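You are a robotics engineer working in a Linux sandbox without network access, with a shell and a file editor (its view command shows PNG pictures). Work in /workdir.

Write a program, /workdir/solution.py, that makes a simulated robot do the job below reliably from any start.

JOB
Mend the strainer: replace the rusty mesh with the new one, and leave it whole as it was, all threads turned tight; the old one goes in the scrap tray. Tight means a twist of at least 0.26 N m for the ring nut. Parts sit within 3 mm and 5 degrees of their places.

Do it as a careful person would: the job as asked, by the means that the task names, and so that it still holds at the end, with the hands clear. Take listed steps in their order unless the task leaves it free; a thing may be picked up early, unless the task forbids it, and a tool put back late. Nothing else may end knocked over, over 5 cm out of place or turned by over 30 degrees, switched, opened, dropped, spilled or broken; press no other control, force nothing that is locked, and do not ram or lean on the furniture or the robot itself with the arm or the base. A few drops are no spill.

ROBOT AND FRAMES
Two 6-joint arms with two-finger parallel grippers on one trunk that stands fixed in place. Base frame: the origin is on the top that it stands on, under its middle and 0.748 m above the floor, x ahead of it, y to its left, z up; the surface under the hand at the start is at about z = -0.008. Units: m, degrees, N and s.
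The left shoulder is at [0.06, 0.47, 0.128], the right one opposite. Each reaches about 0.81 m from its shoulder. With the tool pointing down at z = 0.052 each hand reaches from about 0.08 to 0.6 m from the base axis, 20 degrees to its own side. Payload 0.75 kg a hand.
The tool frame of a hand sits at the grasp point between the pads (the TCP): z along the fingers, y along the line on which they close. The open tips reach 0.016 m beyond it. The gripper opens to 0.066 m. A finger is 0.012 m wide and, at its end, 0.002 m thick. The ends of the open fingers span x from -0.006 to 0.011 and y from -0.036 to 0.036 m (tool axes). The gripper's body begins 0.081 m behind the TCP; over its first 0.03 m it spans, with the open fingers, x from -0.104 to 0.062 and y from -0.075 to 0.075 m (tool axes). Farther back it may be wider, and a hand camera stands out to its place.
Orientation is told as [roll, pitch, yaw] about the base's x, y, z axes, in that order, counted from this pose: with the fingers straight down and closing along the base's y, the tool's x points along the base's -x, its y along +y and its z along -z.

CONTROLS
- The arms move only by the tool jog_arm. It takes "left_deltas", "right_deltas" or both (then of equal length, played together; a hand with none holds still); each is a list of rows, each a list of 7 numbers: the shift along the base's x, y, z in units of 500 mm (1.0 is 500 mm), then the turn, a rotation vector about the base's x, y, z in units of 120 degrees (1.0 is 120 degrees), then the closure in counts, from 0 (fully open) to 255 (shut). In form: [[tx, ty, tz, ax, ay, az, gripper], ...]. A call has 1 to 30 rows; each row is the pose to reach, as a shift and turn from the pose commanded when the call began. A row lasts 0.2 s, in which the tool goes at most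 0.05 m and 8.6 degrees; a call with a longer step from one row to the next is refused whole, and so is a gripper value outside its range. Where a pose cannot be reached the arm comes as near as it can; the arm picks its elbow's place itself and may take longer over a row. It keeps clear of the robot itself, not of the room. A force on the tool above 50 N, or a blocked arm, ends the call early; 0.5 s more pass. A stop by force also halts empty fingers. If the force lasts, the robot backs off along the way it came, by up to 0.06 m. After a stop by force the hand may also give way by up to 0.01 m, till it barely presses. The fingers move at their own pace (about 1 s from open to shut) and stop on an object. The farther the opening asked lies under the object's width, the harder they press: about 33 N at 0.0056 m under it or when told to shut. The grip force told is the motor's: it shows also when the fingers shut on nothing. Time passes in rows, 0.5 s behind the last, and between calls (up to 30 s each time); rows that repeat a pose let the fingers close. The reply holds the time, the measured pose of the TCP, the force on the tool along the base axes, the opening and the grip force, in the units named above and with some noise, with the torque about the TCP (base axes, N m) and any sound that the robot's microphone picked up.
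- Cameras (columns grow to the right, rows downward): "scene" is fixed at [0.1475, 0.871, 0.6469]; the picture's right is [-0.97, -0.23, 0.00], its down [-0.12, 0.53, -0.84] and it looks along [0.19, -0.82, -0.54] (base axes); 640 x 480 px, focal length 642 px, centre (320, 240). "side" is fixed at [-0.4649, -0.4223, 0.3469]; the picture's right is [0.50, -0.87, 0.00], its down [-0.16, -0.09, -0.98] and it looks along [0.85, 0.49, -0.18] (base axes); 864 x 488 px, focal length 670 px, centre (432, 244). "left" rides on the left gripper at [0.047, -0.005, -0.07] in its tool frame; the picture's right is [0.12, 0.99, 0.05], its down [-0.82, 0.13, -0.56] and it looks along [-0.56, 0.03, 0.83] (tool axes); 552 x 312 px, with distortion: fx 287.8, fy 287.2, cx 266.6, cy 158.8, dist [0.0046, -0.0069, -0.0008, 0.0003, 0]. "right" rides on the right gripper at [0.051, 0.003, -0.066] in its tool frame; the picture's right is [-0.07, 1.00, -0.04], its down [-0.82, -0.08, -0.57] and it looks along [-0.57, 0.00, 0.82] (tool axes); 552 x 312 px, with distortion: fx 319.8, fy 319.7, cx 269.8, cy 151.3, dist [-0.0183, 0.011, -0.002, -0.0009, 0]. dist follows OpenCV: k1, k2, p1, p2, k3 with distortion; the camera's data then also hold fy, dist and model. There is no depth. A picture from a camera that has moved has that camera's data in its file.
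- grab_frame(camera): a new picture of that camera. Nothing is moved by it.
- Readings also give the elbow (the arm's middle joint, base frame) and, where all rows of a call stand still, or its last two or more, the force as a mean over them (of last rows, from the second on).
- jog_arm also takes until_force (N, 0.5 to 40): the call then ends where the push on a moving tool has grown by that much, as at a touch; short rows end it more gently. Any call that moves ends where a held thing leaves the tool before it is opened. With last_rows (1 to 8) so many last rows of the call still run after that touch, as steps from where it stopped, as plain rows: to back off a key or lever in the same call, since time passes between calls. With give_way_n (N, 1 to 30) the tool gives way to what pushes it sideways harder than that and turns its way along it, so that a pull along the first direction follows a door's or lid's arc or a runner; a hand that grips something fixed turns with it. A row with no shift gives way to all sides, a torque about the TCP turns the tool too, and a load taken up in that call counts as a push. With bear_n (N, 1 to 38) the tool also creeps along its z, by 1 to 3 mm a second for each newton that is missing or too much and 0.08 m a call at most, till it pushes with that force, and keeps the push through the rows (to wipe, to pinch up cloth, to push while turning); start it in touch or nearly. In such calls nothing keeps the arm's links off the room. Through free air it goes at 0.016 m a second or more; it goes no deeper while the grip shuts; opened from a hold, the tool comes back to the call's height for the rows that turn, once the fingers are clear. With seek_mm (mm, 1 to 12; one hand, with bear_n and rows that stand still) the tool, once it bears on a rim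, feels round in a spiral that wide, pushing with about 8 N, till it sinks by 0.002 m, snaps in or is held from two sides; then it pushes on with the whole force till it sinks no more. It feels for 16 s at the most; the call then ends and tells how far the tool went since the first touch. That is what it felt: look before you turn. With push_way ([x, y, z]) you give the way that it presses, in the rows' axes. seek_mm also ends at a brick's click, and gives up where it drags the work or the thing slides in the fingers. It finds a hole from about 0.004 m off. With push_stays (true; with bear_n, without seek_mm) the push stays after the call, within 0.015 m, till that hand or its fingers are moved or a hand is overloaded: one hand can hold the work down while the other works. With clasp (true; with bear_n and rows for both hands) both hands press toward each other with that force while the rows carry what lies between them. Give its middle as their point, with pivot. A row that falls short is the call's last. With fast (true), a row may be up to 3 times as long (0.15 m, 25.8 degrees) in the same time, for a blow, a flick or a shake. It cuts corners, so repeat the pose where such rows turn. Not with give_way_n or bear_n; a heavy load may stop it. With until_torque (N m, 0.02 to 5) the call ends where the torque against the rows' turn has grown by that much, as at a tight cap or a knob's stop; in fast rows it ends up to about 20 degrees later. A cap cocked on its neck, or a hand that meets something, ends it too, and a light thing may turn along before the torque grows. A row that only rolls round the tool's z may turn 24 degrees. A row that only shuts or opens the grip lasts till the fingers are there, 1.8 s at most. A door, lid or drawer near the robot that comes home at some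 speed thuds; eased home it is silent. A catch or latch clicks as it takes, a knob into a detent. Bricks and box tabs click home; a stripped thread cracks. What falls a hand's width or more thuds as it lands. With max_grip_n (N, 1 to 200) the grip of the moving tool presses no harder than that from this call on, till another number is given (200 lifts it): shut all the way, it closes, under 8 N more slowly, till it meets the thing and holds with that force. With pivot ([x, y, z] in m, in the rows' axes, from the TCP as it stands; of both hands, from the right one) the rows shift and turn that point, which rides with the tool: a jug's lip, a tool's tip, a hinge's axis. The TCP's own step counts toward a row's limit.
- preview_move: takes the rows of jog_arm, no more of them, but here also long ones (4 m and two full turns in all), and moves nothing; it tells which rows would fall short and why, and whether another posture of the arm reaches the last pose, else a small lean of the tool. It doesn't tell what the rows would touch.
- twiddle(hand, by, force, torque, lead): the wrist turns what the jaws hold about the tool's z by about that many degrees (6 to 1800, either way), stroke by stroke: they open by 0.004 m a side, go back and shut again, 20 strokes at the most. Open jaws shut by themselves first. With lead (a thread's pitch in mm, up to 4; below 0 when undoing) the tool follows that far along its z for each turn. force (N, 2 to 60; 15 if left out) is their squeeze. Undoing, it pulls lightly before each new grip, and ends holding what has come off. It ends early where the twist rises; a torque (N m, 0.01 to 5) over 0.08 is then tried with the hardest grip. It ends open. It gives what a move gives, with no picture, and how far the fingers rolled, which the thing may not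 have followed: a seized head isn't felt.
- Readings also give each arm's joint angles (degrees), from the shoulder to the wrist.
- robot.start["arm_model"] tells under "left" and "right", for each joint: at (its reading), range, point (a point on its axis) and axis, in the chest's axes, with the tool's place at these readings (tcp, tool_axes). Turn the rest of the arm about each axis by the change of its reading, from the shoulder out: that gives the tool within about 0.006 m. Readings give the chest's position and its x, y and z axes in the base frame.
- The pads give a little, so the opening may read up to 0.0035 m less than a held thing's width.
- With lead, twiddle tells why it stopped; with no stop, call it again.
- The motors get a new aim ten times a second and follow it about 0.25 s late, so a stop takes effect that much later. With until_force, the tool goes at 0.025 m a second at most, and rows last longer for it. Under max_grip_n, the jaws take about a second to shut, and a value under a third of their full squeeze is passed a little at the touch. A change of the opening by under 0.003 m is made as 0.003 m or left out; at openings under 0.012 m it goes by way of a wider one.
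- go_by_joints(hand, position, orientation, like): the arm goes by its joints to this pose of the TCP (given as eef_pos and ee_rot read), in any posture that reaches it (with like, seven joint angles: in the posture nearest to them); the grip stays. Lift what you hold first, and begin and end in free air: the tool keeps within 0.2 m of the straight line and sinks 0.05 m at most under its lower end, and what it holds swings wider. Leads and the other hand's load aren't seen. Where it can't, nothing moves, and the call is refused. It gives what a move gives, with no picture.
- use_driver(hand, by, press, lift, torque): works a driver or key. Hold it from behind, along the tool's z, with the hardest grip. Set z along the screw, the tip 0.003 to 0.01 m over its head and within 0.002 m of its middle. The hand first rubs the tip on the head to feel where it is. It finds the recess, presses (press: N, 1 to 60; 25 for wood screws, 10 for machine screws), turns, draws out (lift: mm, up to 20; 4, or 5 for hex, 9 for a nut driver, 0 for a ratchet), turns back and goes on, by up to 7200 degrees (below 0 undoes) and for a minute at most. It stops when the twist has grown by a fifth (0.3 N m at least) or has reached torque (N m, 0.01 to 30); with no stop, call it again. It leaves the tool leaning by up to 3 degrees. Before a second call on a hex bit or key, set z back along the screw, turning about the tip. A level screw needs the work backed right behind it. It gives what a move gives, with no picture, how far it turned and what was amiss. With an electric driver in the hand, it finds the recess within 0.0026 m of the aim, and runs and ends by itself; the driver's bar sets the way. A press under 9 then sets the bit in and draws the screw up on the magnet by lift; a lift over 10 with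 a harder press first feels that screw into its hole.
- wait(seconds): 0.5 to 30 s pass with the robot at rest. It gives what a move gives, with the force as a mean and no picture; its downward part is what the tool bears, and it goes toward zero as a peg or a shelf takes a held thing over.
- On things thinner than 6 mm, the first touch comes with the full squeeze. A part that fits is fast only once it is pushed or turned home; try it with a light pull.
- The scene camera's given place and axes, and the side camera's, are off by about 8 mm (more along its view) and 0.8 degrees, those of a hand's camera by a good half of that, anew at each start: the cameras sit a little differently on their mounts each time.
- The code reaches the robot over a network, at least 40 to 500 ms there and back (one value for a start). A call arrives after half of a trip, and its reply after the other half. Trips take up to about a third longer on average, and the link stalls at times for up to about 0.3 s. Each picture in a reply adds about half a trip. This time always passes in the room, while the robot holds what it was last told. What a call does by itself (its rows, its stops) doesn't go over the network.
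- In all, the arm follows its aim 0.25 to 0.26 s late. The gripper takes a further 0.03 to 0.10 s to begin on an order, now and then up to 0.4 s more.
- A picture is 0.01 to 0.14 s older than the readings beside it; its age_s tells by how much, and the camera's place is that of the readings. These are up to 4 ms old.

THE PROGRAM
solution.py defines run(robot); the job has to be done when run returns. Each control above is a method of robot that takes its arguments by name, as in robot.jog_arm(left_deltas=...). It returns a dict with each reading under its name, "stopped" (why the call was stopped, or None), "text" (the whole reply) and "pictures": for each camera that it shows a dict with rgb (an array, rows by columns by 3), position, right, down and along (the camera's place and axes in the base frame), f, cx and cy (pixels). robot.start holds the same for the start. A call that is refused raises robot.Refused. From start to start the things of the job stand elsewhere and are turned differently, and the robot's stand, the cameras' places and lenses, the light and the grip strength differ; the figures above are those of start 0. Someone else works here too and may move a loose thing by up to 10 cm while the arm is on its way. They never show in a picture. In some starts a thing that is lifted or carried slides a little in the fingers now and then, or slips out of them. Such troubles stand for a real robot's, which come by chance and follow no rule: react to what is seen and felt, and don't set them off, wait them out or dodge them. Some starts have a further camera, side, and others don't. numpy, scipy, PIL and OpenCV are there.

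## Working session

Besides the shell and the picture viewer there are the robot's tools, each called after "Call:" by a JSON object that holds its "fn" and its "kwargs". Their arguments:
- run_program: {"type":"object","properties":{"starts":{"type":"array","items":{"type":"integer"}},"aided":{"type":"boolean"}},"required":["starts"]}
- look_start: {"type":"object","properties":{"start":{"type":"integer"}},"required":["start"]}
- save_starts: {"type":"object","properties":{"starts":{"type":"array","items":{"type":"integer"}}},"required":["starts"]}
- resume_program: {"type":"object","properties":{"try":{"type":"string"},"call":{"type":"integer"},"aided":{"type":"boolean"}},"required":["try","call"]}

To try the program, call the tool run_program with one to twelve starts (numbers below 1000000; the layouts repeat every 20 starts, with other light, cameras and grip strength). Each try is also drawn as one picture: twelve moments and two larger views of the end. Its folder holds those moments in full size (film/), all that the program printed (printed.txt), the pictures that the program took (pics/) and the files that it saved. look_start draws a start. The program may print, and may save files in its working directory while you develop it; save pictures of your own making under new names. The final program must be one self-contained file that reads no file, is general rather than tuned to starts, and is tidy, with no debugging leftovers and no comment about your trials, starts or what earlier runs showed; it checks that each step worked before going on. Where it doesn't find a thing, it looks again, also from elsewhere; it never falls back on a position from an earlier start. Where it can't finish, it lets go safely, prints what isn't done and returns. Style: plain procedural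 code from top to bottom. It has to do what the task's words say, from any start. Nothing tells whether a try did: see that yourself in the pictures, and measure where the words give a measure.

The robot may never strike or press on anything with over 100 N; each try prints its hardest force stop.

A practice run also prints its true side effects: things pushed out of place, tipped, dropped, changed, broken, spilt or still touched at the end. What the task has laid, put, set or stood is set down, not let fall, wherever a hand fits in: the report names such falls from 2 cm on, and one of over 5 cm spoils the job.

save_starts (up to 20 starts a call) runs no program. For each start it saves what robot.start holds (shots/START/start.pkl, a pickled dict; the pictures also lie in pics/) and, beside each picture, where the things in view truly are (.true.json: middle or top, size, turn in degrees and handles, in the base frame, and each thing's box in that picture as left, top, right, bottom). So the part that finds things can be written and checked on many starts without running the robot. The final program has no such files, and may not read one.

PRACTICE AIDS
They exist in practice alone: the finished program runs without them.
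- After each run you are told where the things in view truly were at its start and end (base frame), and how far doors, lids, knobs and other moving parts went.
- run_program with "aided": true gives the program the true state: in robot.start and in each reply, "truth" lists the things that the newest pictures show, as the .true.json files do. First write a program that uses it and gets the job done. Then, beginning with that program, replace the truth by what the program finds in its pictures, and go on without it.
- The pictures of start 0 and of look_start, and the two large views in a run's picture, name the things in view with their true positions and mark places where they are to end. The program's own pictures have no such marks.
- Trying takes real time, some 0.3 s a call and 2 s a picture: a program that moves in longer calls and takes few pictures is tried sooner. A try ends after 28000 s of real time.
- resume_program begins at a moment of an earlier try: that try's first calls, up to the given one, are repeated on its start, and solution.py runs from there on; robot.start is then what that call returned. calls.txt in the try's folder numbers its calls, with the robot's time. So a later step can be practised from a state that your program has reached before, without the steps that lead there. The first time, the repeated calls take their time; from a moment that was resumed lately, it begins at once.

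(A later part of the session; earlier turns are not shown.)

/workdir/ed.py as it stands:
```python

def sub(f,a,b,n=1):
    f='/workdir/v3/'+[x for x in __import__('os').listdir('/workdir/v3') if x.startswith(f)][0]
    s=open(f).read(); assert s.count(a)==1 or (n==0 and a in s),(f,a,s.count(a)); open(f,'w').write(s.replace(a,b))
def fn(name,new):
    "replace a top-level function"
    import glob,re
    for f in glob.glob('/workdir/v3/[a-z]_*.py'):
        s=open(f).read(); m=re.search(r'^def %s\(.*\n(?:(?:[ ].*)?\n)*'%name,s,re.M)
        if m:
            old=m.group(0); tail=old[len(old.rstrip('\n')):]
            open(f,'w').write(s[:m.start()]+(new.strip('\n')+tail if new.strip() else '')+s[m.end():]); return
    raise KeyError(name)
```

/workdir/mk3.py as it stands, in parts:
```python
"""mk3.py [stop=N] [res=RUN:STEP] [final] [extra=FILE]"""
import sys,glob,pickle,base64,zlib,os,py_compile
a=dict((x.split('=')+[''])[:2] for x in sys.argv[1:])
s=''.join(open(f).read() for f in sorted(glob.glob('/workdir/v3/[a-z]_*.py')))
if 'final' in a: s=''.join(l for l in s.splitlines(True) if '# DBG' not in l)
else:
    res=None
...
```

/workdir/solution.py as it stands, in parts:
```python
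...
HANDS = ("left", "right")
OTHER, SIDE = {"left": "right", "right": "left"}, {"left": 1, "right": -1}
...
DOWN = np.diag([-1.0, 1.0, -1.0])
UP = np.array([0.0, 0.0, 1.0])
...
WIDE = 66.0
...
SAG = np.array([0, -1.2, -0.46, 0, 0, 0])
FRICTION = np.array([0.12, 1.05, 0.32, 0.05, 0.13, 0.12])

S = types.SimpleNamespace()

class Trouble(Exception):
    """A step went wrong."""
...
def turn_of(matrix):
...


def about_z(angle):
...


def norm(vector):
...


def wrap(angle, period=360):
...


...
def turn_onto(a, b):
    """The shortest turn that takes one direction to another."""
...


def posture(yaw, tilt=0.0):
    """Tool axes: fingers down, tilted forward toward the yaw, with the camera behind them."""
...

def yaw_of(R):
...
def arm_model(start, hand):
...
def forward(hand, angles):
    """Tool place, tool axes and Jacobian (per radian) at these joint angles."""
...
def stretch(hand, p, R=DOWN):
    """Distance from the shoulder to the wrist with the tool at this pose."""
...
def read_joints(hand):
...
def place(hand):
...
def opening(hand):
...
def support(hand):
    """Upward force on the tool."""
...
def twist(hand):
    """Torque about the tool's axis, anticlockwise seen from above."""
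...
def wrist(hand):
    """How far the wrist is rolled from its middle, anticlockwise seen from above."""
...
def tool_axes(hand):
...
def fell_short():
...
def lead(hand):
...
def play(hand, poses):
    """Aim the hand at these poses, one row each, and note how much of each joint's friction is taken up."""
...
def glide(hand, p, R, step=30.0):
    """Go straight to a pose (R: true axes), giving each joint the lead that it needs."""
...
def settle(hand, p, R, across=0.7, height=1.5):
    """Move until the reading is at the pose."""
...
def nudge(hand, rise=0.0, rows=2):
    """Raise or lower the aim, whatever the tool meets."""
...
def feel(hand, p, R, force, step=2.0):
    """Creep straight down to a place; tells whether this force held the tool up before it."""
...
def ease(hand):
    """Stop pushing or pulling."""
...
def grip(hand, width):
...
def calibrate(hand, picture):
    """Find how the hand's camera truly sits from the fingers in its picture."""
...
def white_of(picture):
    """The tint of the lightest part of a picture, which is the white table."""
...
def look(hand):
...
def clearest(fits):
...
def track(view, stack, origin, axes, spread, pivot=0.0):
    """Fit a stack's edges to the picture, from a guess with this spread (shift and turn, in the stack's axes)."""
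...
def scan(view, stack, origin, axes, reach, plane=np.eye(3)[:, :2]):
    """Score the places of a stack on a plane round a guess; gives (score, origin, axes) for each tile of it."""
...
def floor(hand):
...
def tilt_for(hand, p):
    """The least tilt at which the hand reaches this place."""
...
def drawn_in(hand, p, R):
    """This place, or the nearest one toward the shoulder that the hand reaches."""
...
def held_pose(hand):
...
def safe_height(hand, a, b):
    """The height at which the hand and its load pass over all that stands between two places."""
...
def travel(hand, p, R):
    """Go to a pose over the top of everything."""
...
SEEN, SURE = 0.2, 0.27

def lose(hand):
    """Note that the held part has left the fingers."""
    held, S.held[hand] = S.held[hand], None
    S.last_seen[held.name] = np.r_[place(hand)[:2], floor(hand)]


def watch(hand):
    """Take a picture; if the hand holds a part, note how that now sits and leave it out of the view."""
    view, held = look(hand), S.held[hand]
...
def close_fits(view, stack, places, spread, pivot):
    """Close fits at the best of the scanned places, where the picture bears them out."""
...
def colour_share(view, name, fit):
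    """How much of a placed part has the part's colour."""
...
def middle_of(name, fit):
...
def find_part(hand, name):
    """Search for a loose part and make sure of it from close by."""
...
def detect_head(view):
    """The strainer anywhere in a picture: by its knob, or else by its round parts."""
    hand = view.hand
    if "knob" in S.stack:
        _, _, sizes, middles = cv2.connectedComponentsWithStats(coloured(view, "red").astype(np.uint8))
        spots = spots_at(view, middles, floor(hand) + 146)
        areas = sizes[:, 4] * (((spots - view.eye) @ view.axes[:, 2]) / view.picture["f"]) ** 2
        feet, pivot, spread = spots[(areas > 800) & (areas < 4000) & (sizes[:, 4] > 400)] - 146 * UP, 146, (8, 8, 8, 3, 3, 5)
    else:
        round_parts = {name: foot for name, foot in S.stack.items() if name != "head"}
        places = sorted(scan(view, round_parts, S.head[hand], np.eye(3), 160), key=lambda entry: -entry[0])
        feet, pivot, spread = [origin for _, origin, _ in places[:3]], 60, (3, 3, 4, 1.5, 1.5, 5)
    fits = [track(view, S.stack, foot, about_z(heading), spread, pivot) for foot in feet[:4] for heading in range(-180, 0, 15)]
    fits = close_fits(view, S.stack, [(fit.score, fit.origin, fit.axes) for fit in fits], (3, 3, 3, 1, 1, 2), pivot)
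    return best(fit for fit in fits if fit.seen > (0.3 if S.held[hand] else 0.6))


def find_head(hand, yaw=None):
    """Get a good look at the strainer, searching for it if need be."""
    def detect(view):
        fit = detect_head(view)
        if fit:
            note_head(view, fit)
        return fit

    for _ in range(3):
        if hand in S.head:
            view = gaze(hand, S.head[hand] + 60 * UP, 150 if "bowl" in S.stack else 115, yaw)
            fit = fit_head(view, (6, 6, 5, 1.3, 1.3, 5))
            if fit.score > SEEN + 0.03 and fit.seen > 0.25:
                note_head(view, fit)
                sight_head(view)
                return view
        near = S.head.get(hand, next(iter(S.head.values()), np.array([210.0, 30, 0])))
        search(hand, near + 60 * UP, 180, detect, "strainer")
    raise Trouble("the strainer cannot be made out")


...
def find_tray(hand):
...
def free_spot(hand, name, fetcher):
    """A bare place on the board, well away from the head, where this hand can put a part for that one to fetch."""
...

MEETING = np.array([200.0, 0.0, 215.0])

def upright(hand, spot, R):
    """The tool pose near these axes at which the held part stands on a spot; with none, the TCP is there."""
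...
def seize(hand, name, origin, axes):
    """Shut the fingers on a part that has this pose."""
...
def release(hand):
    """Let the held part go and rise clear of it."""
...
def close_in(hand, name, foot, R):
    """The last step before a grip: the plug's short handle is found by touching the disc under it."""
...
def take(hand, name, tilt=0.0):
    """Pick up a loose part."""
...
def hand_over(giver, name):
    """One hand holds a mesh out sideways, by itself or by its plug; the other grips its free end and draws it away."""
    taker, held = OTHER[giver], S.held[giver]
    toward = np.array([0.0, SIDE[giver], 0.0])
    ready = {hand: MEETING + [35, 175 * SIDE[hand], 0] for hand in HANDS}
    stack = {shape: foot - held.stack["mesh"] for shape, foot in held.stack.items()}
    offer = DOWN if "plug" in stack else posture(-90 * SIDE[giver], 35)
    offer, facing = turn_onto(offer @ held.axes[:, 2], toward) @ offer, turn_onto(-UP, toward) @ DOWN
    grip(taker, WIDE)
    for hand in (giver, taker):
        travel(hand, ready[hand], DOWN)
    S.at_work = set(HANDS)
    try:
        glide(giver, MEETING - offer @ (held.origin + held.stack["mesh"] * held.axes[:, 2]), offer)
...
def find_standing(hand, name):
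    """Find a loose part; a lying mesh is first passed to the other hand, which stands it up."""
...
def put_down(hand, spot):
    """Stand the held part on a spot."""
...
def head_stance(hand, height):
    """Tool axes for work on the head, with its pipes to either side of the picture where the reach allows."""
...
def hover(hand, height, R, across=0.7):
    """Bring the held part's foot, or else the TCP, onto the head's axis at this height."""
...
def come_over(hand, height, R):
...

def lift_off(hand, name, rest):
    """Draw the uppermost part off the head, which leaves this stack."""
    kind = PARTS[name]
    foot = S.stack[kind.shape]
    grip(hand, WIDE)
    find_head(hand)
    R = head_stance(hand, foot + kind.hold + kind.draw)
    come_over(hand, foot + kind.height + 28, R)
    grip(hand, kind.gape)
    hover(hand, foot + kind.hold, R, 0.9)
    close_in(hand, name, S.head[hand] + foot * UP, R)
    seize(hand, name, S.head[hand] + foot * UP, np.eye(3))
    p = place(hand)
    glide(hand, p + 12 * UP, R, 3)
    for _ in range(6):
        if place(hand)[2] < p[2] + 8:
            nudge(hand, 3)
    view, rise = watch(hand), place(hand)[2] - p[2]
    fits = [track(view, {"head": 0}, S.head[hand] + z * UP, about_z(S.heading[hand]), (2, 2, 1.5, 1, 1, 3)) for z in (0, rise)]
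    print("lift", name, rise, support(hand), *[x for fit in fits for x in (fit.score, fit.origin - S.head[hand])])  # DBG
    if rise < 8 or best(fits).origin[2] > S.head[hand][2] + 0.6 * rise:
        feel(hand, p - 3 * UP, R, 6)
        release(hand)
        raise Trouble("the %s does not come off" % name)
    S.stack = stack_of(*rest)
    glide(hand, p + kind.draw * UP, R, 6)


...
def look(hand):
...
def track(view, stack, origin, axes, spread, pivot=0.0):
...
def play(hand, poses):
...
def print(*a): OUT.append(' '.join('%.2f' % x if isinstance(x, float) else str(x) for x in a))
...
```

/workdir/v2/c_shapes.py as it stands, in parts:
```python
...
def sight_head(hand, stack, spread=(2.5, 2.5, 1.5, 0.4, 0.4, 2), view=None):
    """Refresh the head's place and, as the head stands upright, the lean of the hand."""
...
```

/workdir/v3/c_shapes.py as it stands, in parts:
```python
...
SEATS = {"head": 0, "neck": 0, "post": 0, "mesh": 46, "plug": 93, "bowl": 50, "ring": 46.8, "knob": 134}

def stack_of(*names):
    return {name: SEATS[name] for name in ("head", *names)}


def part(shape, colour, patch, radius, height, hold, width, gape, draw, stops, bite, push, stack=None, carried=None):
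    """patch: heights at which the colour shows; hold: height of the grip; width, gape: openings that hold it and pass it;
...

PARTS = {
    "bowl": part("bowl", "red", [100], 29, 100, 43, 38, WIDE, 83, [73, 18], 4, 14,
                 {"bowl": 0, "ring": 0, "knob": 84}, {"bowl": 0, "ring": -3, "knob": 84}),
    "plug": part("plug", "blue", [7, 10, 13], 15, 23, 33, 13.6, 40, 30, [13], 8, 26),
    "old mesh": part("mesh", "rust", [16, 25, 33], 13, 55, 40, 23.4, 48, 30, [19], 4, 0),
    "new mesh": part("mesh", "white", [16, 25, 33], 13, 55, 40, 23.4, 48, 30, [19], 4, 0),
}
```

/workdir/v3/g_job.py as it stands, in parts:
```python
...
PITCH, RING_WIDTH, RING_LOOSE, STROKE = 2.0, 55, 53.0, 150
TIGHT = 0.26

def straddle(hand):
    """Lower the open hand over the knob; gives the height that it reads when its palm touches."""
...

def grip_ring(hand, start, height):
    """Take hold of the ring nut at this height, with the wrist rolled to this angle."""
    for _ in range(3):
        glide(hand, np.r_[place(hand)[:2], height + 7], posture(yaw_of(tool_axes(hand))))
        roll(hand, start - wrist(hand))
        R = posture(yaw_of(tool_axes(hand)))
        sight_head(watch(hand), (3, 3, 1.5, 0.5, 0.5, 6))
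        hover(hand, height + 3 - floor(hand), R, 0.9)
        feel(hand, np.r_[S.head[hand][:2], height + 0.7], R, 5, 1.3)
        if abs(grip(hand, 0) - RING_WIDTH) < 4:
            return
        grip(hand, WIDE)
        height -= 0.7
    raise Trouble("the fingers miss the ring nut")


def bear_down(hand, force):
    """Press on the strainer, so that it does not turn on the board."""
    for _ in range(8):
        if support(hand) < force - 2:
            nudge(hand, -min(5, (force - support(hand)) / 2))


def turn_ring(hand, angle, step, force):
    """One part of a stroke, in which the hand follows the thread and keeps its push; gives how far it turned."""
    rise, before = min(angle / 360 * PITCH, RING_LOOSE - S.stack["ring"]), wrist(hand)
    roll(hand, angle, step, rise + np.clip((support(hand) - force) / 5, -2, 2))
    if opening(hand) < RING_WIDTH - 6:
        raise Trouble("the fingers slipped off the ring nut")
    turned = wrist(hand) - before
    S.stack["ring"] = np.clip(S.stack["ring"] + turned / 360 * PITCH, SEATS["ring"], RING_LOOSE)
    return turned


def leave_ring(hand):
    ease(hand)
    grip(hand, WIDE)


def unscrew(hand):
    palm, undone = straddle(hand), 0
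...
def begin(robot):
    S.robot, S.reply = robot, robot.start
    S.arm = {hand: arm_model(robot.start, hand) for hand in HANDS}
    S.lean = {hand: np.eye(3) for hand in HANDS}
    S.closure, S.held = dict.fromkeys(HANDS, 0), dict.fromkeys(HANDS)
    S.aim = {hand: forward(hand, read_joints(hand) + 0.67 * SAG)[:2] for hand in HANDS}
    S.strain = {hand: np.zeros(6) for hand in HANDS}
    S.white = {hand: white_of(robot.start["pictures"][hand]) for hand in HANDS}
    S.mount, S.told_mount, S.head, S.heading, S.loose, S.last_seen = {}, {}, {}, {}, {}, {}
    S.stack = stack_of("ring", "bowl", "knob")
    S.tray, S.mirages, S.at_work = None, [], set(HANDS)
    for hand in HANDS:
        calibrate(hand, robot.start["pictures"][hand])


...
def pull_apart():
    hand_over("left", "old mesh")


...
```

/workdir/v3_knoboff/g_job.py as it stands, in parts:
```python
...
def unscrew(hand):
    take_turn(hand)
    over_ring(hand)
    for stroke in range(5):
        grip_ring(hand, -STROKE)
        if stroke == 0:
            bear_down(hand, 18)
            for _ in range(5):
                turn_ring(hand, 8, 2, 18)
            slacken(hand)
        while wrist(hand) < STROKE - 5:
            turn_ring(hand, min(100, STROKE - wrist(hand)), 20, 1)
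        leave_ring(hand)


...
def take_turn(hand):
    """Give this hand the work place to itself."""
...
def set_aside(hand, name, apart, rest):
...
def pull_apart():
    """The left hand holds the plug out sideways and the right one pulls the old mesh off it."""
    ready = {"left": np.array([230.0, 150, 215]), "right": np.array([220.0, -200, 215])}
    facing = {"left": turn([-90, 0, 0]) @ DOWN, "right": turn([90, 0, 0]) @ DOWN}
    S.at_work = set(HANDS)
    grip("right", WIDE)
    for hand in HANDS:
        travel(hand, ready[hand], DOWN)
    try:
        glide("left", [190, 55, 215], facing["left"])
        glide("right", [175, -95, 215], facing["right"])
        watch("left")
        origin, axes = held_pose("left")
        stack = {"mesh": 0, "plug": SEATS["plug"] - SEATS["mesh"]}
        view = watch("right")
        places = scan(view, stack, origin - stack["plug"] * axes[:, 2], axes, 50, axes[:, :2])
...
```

```bash
cd /workdir && cp -r v3 v3_029 && cat > /tmp/e1.py <<'E'
import sys; sys.path.insert(0,'/workdir')
from ed import *
sub('a_','''FRICTION = np.array([0.12, 1.05, 0.32, 0.05, 0.13, 0.12])
''','''FRICTION = np.array([0.12, 1.05, 0.32, 0.05, 0.13, 0.12])
STIFFNESS = np.array([750, 4600, 4000, 180, 650, 180])  # N mm for each degree of lead
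''')
fn('roll','''
def rest(hand):
    """Ease the joints, so that the tool does not creep on."""
    play(hand, [forward(hand, read_joints(hand) + lead(hand) - S.strain[hand] / 2)[:2]])


def roll(hand, angle, step=20.0, rise=0.0, press=0.0):
    """Turn the wrist alone, anticlockwise seen from above; first press straight down so many newtons harder."""
    angles = read_joints(hand)
    J = forward(hand, angles)[2]
    start = angles + lead(hand) * [1, 1, 1, 1, not press, 1] - press * J[2] / STIFFNESS
    change = np.degrees(np.linalg.pinv(J)[:, 2] * rise)
    change[5] += angle * np.sign(J[5, 5])
    parts = np.linspace(0, 1, 1 + int(max(1, np.ceil(abs(angle) / step))))
    play(hand, [forward(hand, start + part * change)[:2] for part in parts])
''')

sub('c_','''

def stack_of(*names):
    return {name: SEATS[name] for name in ("head", *names)}
''','''
# What shows on the head as it is built up.
BARE, MESHED, PLUGGED, WHOLE = range(4)
STAGES = [("neck", "post"), ("neck", "mesh"), ("neck", "mesh", "plug"), ("ring", "bowl", "knob")]


def set_stage(stage):
    S.stage, S.stack = stage, {name: SEATS[name] for name in ("head", *STAGES[stage])}
''')
fn('part','''
def part(shape, stage, colour, patch, radius, height, hold, width, gape, draw, gates, push, stack=None, carried=None):
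    """stage: what it makes of the head; patch: heights at which its colour shows; hold: height of the grip;
    width, gape: openings that hold it and pass it; draw: lift that frees it from the head;
    gates: tight places on its way down (height over its seat before and behind, sideways play);
    push: force that takes it home; stack, carried: what belongs to it when it stands and when it hangs."""
    stack, carried = stack or {shape: 0}, carried or {shape: 0}
    return types.SimpleNamespace(**locals())
''')
s=open('/workdir/v3/c_shapes.py').read()
s=s[:s.index('PARTS = {')]+'''PARTS = {
    "bowl": part("bowl", WHOLE, "red", [100], 29, 100, 43, 38, WIDE, 83, [(60, 48, 2.5), (18, 4, 1.5)], 14,
                 {"bowl": 0, "ring": 0, "knob": 84}, {"bowl": 0, "ring": -3, "knob": 84}),
    "plug": part("plug", PLUGGED, "blue", [7, 10, 13], 15, 23, 33, 13.6, 40, 30, [(14, 7.5, 1)], 24),
    "old mesh": part("mesh", MESHED, "rust", [16, 25, 33], 13, 55, 40, 23.4, 48, 30, [(19, 6, 1)], 8),
    "new mesh": part("mesh", MESHED, "white", [16, 25, 33], 13, 55, 40, 23.4, 48, 30, [(19, 6, 1)], 8),
}
'''
open('/workdir/v3/c_shapes.py','w').write(s)

fn('lose','''
def lose(hand):
    """Note that the held part has left the fingers; over the head, it has sunk onto that."""
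    held, S.held[hand] = S.held[hand], None
    S.last_seen[held.name] = np.r_[place(hand)[:2], floor(hand)]
    if norm((place(hand) - S.head[hand])[:2]) < 10:
        set_stage(PARTS[held.name].stage)
''')
sub('e_','if "knob" in S.stack:','if S.stage == WHOLE:')
sub('e_','150 if "bowl" in S.stack else 115','150 if S.stage == WHOLE else 115')
fn('gauge','''
def gauge(view, name):
    """How far above its seat and how aslant a part sits on the head; None if it is not there."""
    head, kind = S.head[view.hand], PARTS[name]
    shape = max(kind.stack, key=kind.stack.get)
    fit = track(view, {shape: 0}, head + SEATS[shape] * UP, np.eye(3), (0.3, 0.3, 3, 2.5, 2.5, 0.01), 8)
    fit.origin = fit.origin - kind.stack[shape] * fit.axes[:, 2]
    print("gauge", name, fit.score, colour_share(view, name, fit), fit.origin[2] - head[2] - SEATS[kind.shape], norm(turn_of(turn_onto(fit.axes[:, 2], UP))))  # DBG
    if fit.score < SEEN or colour_share(view, name, fit) < 0.35:
        return None
    return fit.origin[2] - head[2] - SEATS[kind.shape], norm(turn_of(turn_onto(fit.axes[:, 2], UP)))
''')

sub('f_','np.array([200.0, 0.0, 215.0])','np.array([200.0, 0.0, 265.0])')
fn('hand_over','''
def detect_offer(view, stack, origin, axes, reach):
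    """The mesh that the other hand holds out, within this reach of a guess."""
    places = [entry for z in np.linspace(-0.5, 0.5, 5) * reach for entry in scan(view, stack, origin + z * axes[:, 2], axes, reach, axes[:, :2])]
    for spread in ((5, 5, 8, 4, 4, 0.01), (2, 2, 4, 2, 2, 0.01)):
        fits = close_fits(view, stack, places + [(1, origin, axes)], spread, 0)
        places = [(fit.score, fit.origin, fit.axes) for fit in fits]
    if not fits:
        raise Trouble("the %s hand does not see the mesh" % view.hand)
    return clearest(fits)


def reach_for_offer(hand, stack, origin, axes, facing):
    """Bring the open fingers round the free end of the mesh; they go on only where two looks agree."""
    fit, depths = detect_offer(watch(hand), stack, origin, axes, 55), [-50, -25, -8, 4, 13]
    for _ in range(10):
        R = turn_onto(facing[:, 2], fit.axes[:, 2]) @ facing
        settle(hand, fit.origin + R @ [15 if depths[0] < -30 else 0, 0, depths[0]], R, 1.5, 1.5)
        before, fit = fit, detect_offer(watch(hand), stack, fit.origin, fit.axes, 30 if depths[0] < -20 else 8)
        print("apart", depths[0], fit.score, tool_axes(hand).T @ (fit.origin - place(hand)))  # DBG
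        depths = depths[1:] if norm(fit.origin - before.origin) < 4 + abs(depths[0]) / 8 else depths
        if not depths:
            return fit
    raise Trouble("the %s hand does not get to the mesh" % hand)


def hand_over(giver, name):
    """One hand holds a mesh out sideways, by itself or by its plug; the other grips its free end and draws it away."""
    taker, held = OTHER[giver], S.held[giver]
    toward = np.array([0.0, SIDE[giver], 0.0])
    ready = {hand: MEETING + [35, 175 * SIDE[hand], 0] for hand in HANDS}
    stack = {shape: foot - held.stack["mesh"] for shape, foot in held.stack.items()}
    offer = DOWN if "plug" in stack else posture(-90 * SIDE[giver], 35)
    offer, facing = turn_onto(offer @ held.axes[:, 2], toward) @ offer, turn_onto(-UP, toward) @ DOWN
    grip(taker, WIDE)
    for hand in (giver, taker):
        travel(hand, ready[hand], DOWN)
    S.at_work = set(HANDS)
    try:
        glide(giver, MEETING - offer @ (held.origin + held.stack["mesh"] * held.axes[:, 2]), offer)
        glide(taker, MEETING - 85 * toward + 30 * facing[:, 0], facing)
        watch(giver)
        origin, axes = held_pose(giver)
        fit = reach_for_offer(taker, stack, origin + held.stack["mesh"] * axes[:, 2], axes, facing)
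        seize(taker, name, fit.origin + PARTS[name].height * fit.axes[:, 2], fit.axes @ DOWN)
        if "plug" not in stack:
            S.held[giver] = None
            grip(giver, WIDE)
        glide(taker, place(taker) - 45 * fit.axes[:, 2], tool_axes(taker), 3)
        del held.stack["mesh"]
    finally:
        for hand in (taker, giver):
            glide(hand, ready[hand], DOWN)
    for hand in HANDS:
        watch(hand)
''')
sub('f_','''def lift_off(hand, name, rest):
    """Draw the uppermost part off the head, which leaves this stack."""''','''def lift_off(hand, name):
    """Draw the uppermost part off the head."""''')
sub('f_','''    S.stack = stack_of(*rest)
''','''    set_stage(kind.stage - 1)
''')
fn('seat','''
def pass_gate(hand, before, behind, play, R):
    """Line the held part up at one height and lower it past another; where it catches, try a little to the side."""
    if held_pose(hand)[0][2] > S.head[hand][2] + before + 15:
        feel(hand, *upright(hand, S.head[hand] + (before + 4) * UP, R), 7, 5)
    for offset in [np.zeros(3)] + [play * about_z(angle)[:, 0] for angle in (0, 180, 90, 270, 45, 225, 135, 315)]:
        hover(hand, before, R, 0.6)
        feel(hand, *upright(hand, S.head[hand] + offset + (behind - 1) * UP, R), 8)
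        print("gate", S.held[hand].name, held_pose(hand)[0] - S.head[hand], behind)  # DBG
        if held_pose(hand)[0][2] < S.head[hand][2] + behind:
            return
    raise Trouble("the %s does not go in" % S.held[hand].name)


def seat(hand, name):
    """Lower the held part onto the head and push it home."""
    kind = PARTS[name]
    home = SEATS[kind.shape]
    find_head(hand, yaw_of(head_stance(hand, home + kind.hold + kind.draw)))
    R = head_stance(hand, home + kind.hold + kind.draw)
    come_over(hand, home + kind.draw, R)
    for before, behind, slack in kind.gates:
        pass_gate(hand, home + before, home + behind, slack, R)
    feel(hand, *upright(hand, S.head[hand] + (home - 8) * UP, R), 8)
    feel(hand, place(hand) - 15 * UP, tool_axes(hand), kind.push)
    print("seat", name, held_pose(hand)[0] - S.head[hand])  # DBG
    set_stage(kind.stage)
    release(hand)
''')
sub('f_','def pass_gate(hand, before, behind, play, R)','def pass_gate(hand, before, behind, slack, R)')
sub('f_','[play * about_z','[slack * about_z')

s=open('/workdir/v3/g_job.py').read()
s=s[:s.index('def grip_ring')]+'''def grip_ring(hand, start, height):
    """Take hold of the ring nut at this height, with the wrist rolled to this angle."""
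    for _ in range(3):
        glide(hand, np.r_[place(hand)[:2], height + 7], posture(yaw_of(tool_axes(hand))))
        roll(hand, start - wrist(hand))
        R = posture(yaw_of(tool_axes(hand)))
        sight_head(watch(hand), (3, 3, 1.5, 0.5, 0.5, 6))
        hover(hand, height + 2 - floor(hand), R, 0.9)
        settle(hand, np.r_[S.head[hand][:2], height], R, 1.0, 0.6)
        rest(hand)
        print("grip", place(hand) - np.r_[S.head[hand][:2], height], S.heading[hand] - S.first_heading)  # DBG
        if abs(grip(hand, RING_WIDTH - 7) - RING_WIDTH) < 3:
            return
        grip(hand, WIDE)
        height -= 0.7
    raise Trouble("the fingers miss the ring nut")


def bear(hand, force):
    """Press on the strainer with this force, which keeps it from turning on the board."""
    for _ in range(8):
        if abs(force - support(hand)) > 3:
            roll(hand, 0, press=np.clip(force - support(hand), -12, 12))


def turn_ring(hand, angle, step, force):
    """One part of a stroke, in which the hand follows the thread and keeps its push; gives how far it turned."""
    rise, before = min(angle / 360 * PITCH, RING_LOOSE - S.stack["ring"]), wrist(hand)
    roll(hand, angle, step, rise, 0.6 * (force - support(hand)))
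    if opening(hand) < RING_WIDTH - 4:
        raise Trouble("the fingers slipped off the ring nut")
    turned = wrist(hand) - before
    S.stack["ring"] = np.clip(S.stack["ring"] + turned / 360 * PITCH, SEATS["ring"], RING_LOOSE)
    return turned


def leave_ring(hand):
    bear(hand, 1)
    grip(hand, WIDE)


def unscrew(hand):
    palm, undone = straddle(hand), 0
    for _ in range(12):
        grip_ring(hand, -STROKE, palm + 3)
        if not undone:
            bear(hand, 25)
            undone = sum(turn_ring(hand, 6, 2, 25) for _ in range(4))
            if twist(hand) < -0.25:
                raise Trouble("the ring nut sticks")
        bear(hand, 8)
        while wrist(hand) < STROKE - 5 and not fell_short():
            undone += turn_ring(hand, min(60, STROKE - wrist(hand)), 15, 8)
        leave_ring(hand)
        if undone > 1400:
            return
    raise Trouble("the ring nut does not come undone")


def screw(hand):
    """The palm is kept off the knob, so that all the twist that is read goes into the ring nut.
    The twist aimed at is well above the one asked for; that margin shrinks if the head starts to turn along."""
    palm, idle, wanted = straddle(hand), [0.05], FIRM
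    for _ in range(18):
        grip_ring(hand, STROKE, palm + 3.3 + 0.6 * (S.stack["ring"] - SEATS["ring"]))
        if wrap(S.heading[hand] - S.first_heading, 180) < -17:
            raise Trouble("the head turns along with the ring nut")
        bear(hand, 8)
        efforts = 0
        while wrist(hand) > -STROKE and place(hand)[2] > palm + 1.6 and efforts < 7 and not fell_short():
            stiff = twist(hand) > np.median(idle) + 0.12
            if stiff or wanted < FIRM:
                efforts += stiff
                bear(hand, 15 + 2 * efforts)
                turn_ring(hand, -1.5, 2, 15 + 2 * efforts)
            elif S.stack["ring"] < SEATS["ring"] + 0.7:
                turn_ring(hand, -4, 4, 10)
            else:
                turn_ring(hand, -min(45, wrist(hand) + STROKE + 5), 15, 8)
                idle.append(twist(hand))
            if twist(hand) > np.median(idle) + TIGHT:
                nudge(hand, rows=3)
                print("tight", twist(hand), np.median(idle), wanted, place(hand)[2] - palm, support(hand))  # DBG
                if twist(hand) > np.median(idle) + wanted and place(hand)[2] > palm + 1.6:
                    leave_ring(hand)
                    return
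                wanted = max(wanted - 0.02, TIGHT + 0.05)
        leave_ring(hand)
    raise Trouble("the ring nut does not get tight")


# ---------------------------------------------------------------- the job

def begin(robot):
    S.robot, S.reply = robot, robot.start
    S.arm = {hand: arm_model(robot.start, hand) for hand in HANDS}
    S.lean = {hand: np.eye(3) for hand in HANDS}
    S.closure, S.held = dict.fromkeys(HANDS, 0), dict.fromkeys(HANDS)
    S.aim = {hand: forward(hand, read_joints(hand) + 0.67 * SAG)[:2] for hand in HANDS}
    S.strain = {hand: np.zeros(6) for hand in HANDS}
    S.white = {hand: white_of(robot.start["pictures"][hand]) for hand in HANDS}
    S.mount, S.told_mount, S.head, S.heading, S.loose, S.last_seen = {}, {}, {}, {}, {}, {}
    S.tray, S.mirages, S.at_work = None, [], set(HANDS)
    set_stage(WHOLE)
    for hand in HANDS:
        calibrate(hand, robot.start["pictures"][hand])


def survey():
    for hand in HANDS:
        take_turn(hand)
        find_head(hand)
    S.worker = min(HANDS, key=lambda hand: stretch(hand, S.head[hand]))
    S.first_heading = S.heading[S.worker]
    find_tray("right")
    find_standing("right", "new mesh")


def open_up():
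    """Undo the ring nut and set the bowl aside, with the nut and the knob on it."""
    hand = S.worker
    if S.stage == WHOLE:
        unscrew(hand)
        spot = free_spot(hand, "bowl", hand)
        lift_off(hand, "bowl")
        put_down(hand, spot)
    set_aside(hand, hand)


def draw_plug():
    """Draw the plug off and see whether the old mesh has come along with it."""
    take_turn("left")
    if S.stage == PLUGGED:
        lift_off("left", "plug")
    if S.held["left"]:
        S.held["left"].stack["mesh"] = foot = SEATS["mesh"] - SEATS["plug"]
        travel("left", ready_place("left"), DOWN)
        view, (origin, axes) = look("left"), held_pose("left")
        fit = track(view, {"mesh": 0}, origin + foot * axes[:, 2], axes, (1.5, 1.5, 2, 3, 3, 0.01), 50)
        print("hangs", fit.score, colour_share(view, "old mesh", fit))  # DBG
        if colour_share(view, "old mesh", fit) > 0.5:
            set_stage(BARE)
        else:
            del S.held["left"].stack["mesh"]


def free_old_mesh():
    if S.stage == MESHED:
        take_turn("right")
        lift_off("right", "old mesh")
    elif S.held["left"] and "mesh" in S.held["left"].stack:
        hand_over("left", "old mesh")


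def scrap():
    take_turn("right")
    for _ in range(3):
        find_tray("right")
        if S.held["right"]:
            put_down("right", S.tray)
        elif norm((middle_of("old mesh", find_part("right", "old mesh")) - S.tray)[:2]) < 45:
            return
        else:
            take("right", "old mesh")
    raise Trouble("the old mesh has not been seen in the tray")


def fit_part(hand, name):
    """Put a part on the head and see that it sits there; if it sits badly, it is taken off again."""
    kind = PARTS[name]
    take_turn(hand)
    if S.stage < kind.stage:
        if not S.held[hand] or S.held[hand].name != name:
            set_aside(hand, hand)
            take(hand, name, tilt_for(hand, S.head[hand] + (SEATS[kind.shape] + kind.hold + kind.draw) * UP))
        seat(hand, name)
    if name == "bowl":
        S.stack["ring"] = RING_LOOSE
    view = watch(hand)
    sight_head(view)
    sitting = gauge(view, name) or gauge(find_head(hand), name)
    if not sitting:
        set_stage(kind.stage - 1)
        S.last_seen[name] = S.head[hand]
        raise Trouble("the %s is not on the head" % name)
    if sitting[0] > (3.5 if name == "bowl" else 8) or sitting[1] > 9:
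        lift_off(hand, name)
        raise Trouble("the %s sat badly" % name)


def press_plug():
    """Press on the plug's disc with both finger tips until plug and mesh are home."""
    hand = "left"
    R = head_stance(hand, 150)
    for force in (26, 33, 40):
        come_over(hand, 140, R)
        hover(hand, SEATS["plug"] + PARTS["plug"].hold, R, 0.9)
        close_in(hand, "plug", S.head[hand] + SEATS["plug"] * UP, R)
        feel(hand, place(hand) - 15 * UP, tool_axes(hand), force)
        ease(hand)
        grip(hand, PARTS["plug"].gape)
        rise, slant = gauge(hover(hand, 145, R, 2), "plug") or (np.inf, np.inf)
        if rise < 1.5 and slant < 3.2:
            return
    if rise > 3 or slant > 5:
        raise Trouble("the plug does not go home")


def clear_hands():
    for hand in HANDS:
        set_aside(hand, hand)
    take_turn(None)


def recover():
    """After trouble: see what is still held, open the empty hands and rise clear of everything."""
    S.reply = S.robot.wait(seconds=1.5)
    for hand in HANDS:
        if S.held[hand] and opening(hand) < 5:
            lose(hand)
        if hand in S.at_work:
            ease(hand)
            if not S.held[hand]:
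                grip(hand, WIDE)
            p, R = place(hand), tool_axes(hand)
            glide(hand, drawn_in(hand, np.r_[p[:2], max(p[2], safe_height(hand, p, p))], R), R, 10)


def attempt(step, *arguments):
    """Do a step, several times over if need be; tells whether it worked."""
    for number in range(5):
        try:
            if S.troubled:
                recover()
            S.troubled = False
            step(*arguments)
            return True
        except (Trouble, S.robot.Refused) as trouble:
            print("Trouble: %s." % trouble)
            S.troubled = True
    return False


def run(robot):
    begin(robot)
    steps = [
        ("find the parts", survey),
        ("open the strainer", open_up),
        ("draw the plug", draw_plug),
        ("take the old mesh out", free_old_mesh),
        ("put the old mesh in the tray", scrap),
        ("fit the new mesh", fit_part, "right", "new mesh"),
        ("fit the plug", fit_part, "left", "plug"),
        ("press the plug home", press_plug),
        ("fit the bowl", lambda: fit_part(S.worker, "bowl")),
        ("tighten the ring nut", lambda: screw(S.worker)),
    ]
    stuck = False
    for text, step, *arguments in steps:
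        if stuck or not attempt(step, *arguments):
            print("Not done: %s." % text)
            stuck = stuck or step is not scrap
    if not attempt(clear_hands):
        print("Not done: take the hands clear.")
'''
open('/workdir/v3/g_job.py','w').write(s)
sub('g_','TIGHT = 0.26','TIGHT, FIRM = 0.26, 0.42')
sub('g_','for number in range(5):','for _ in range(5):')
sub('g_','S.tray, S.mirages, S.at_work = None, [], set(HANDS)','S.tray, S.mirages, S.at_work, S.troubled = None, [], set(HANDS), False')
sub('f_','''    ready = {hand: MEETING + [35, 175 * SIDE[hand], 0] for hand in HANDS}
''','')
sub('f_','ready[hand]','ready_place(hand)',0)
sub('f_','''def detect_offer(''','''def ready_place(hand):
    return MEETING + [35, 175 * SIDE[hand], 0]


def detect_offer(''')
E
python3 /tmp/e1.py && python3 mk3.py && grep -n "stack_of\|\.stops\|\.bite" v3/[a-g]_*.py; python3 -m pyflakes solution.py 2>&1 | head
```

```text
python3.13: No module named pyflakes
```

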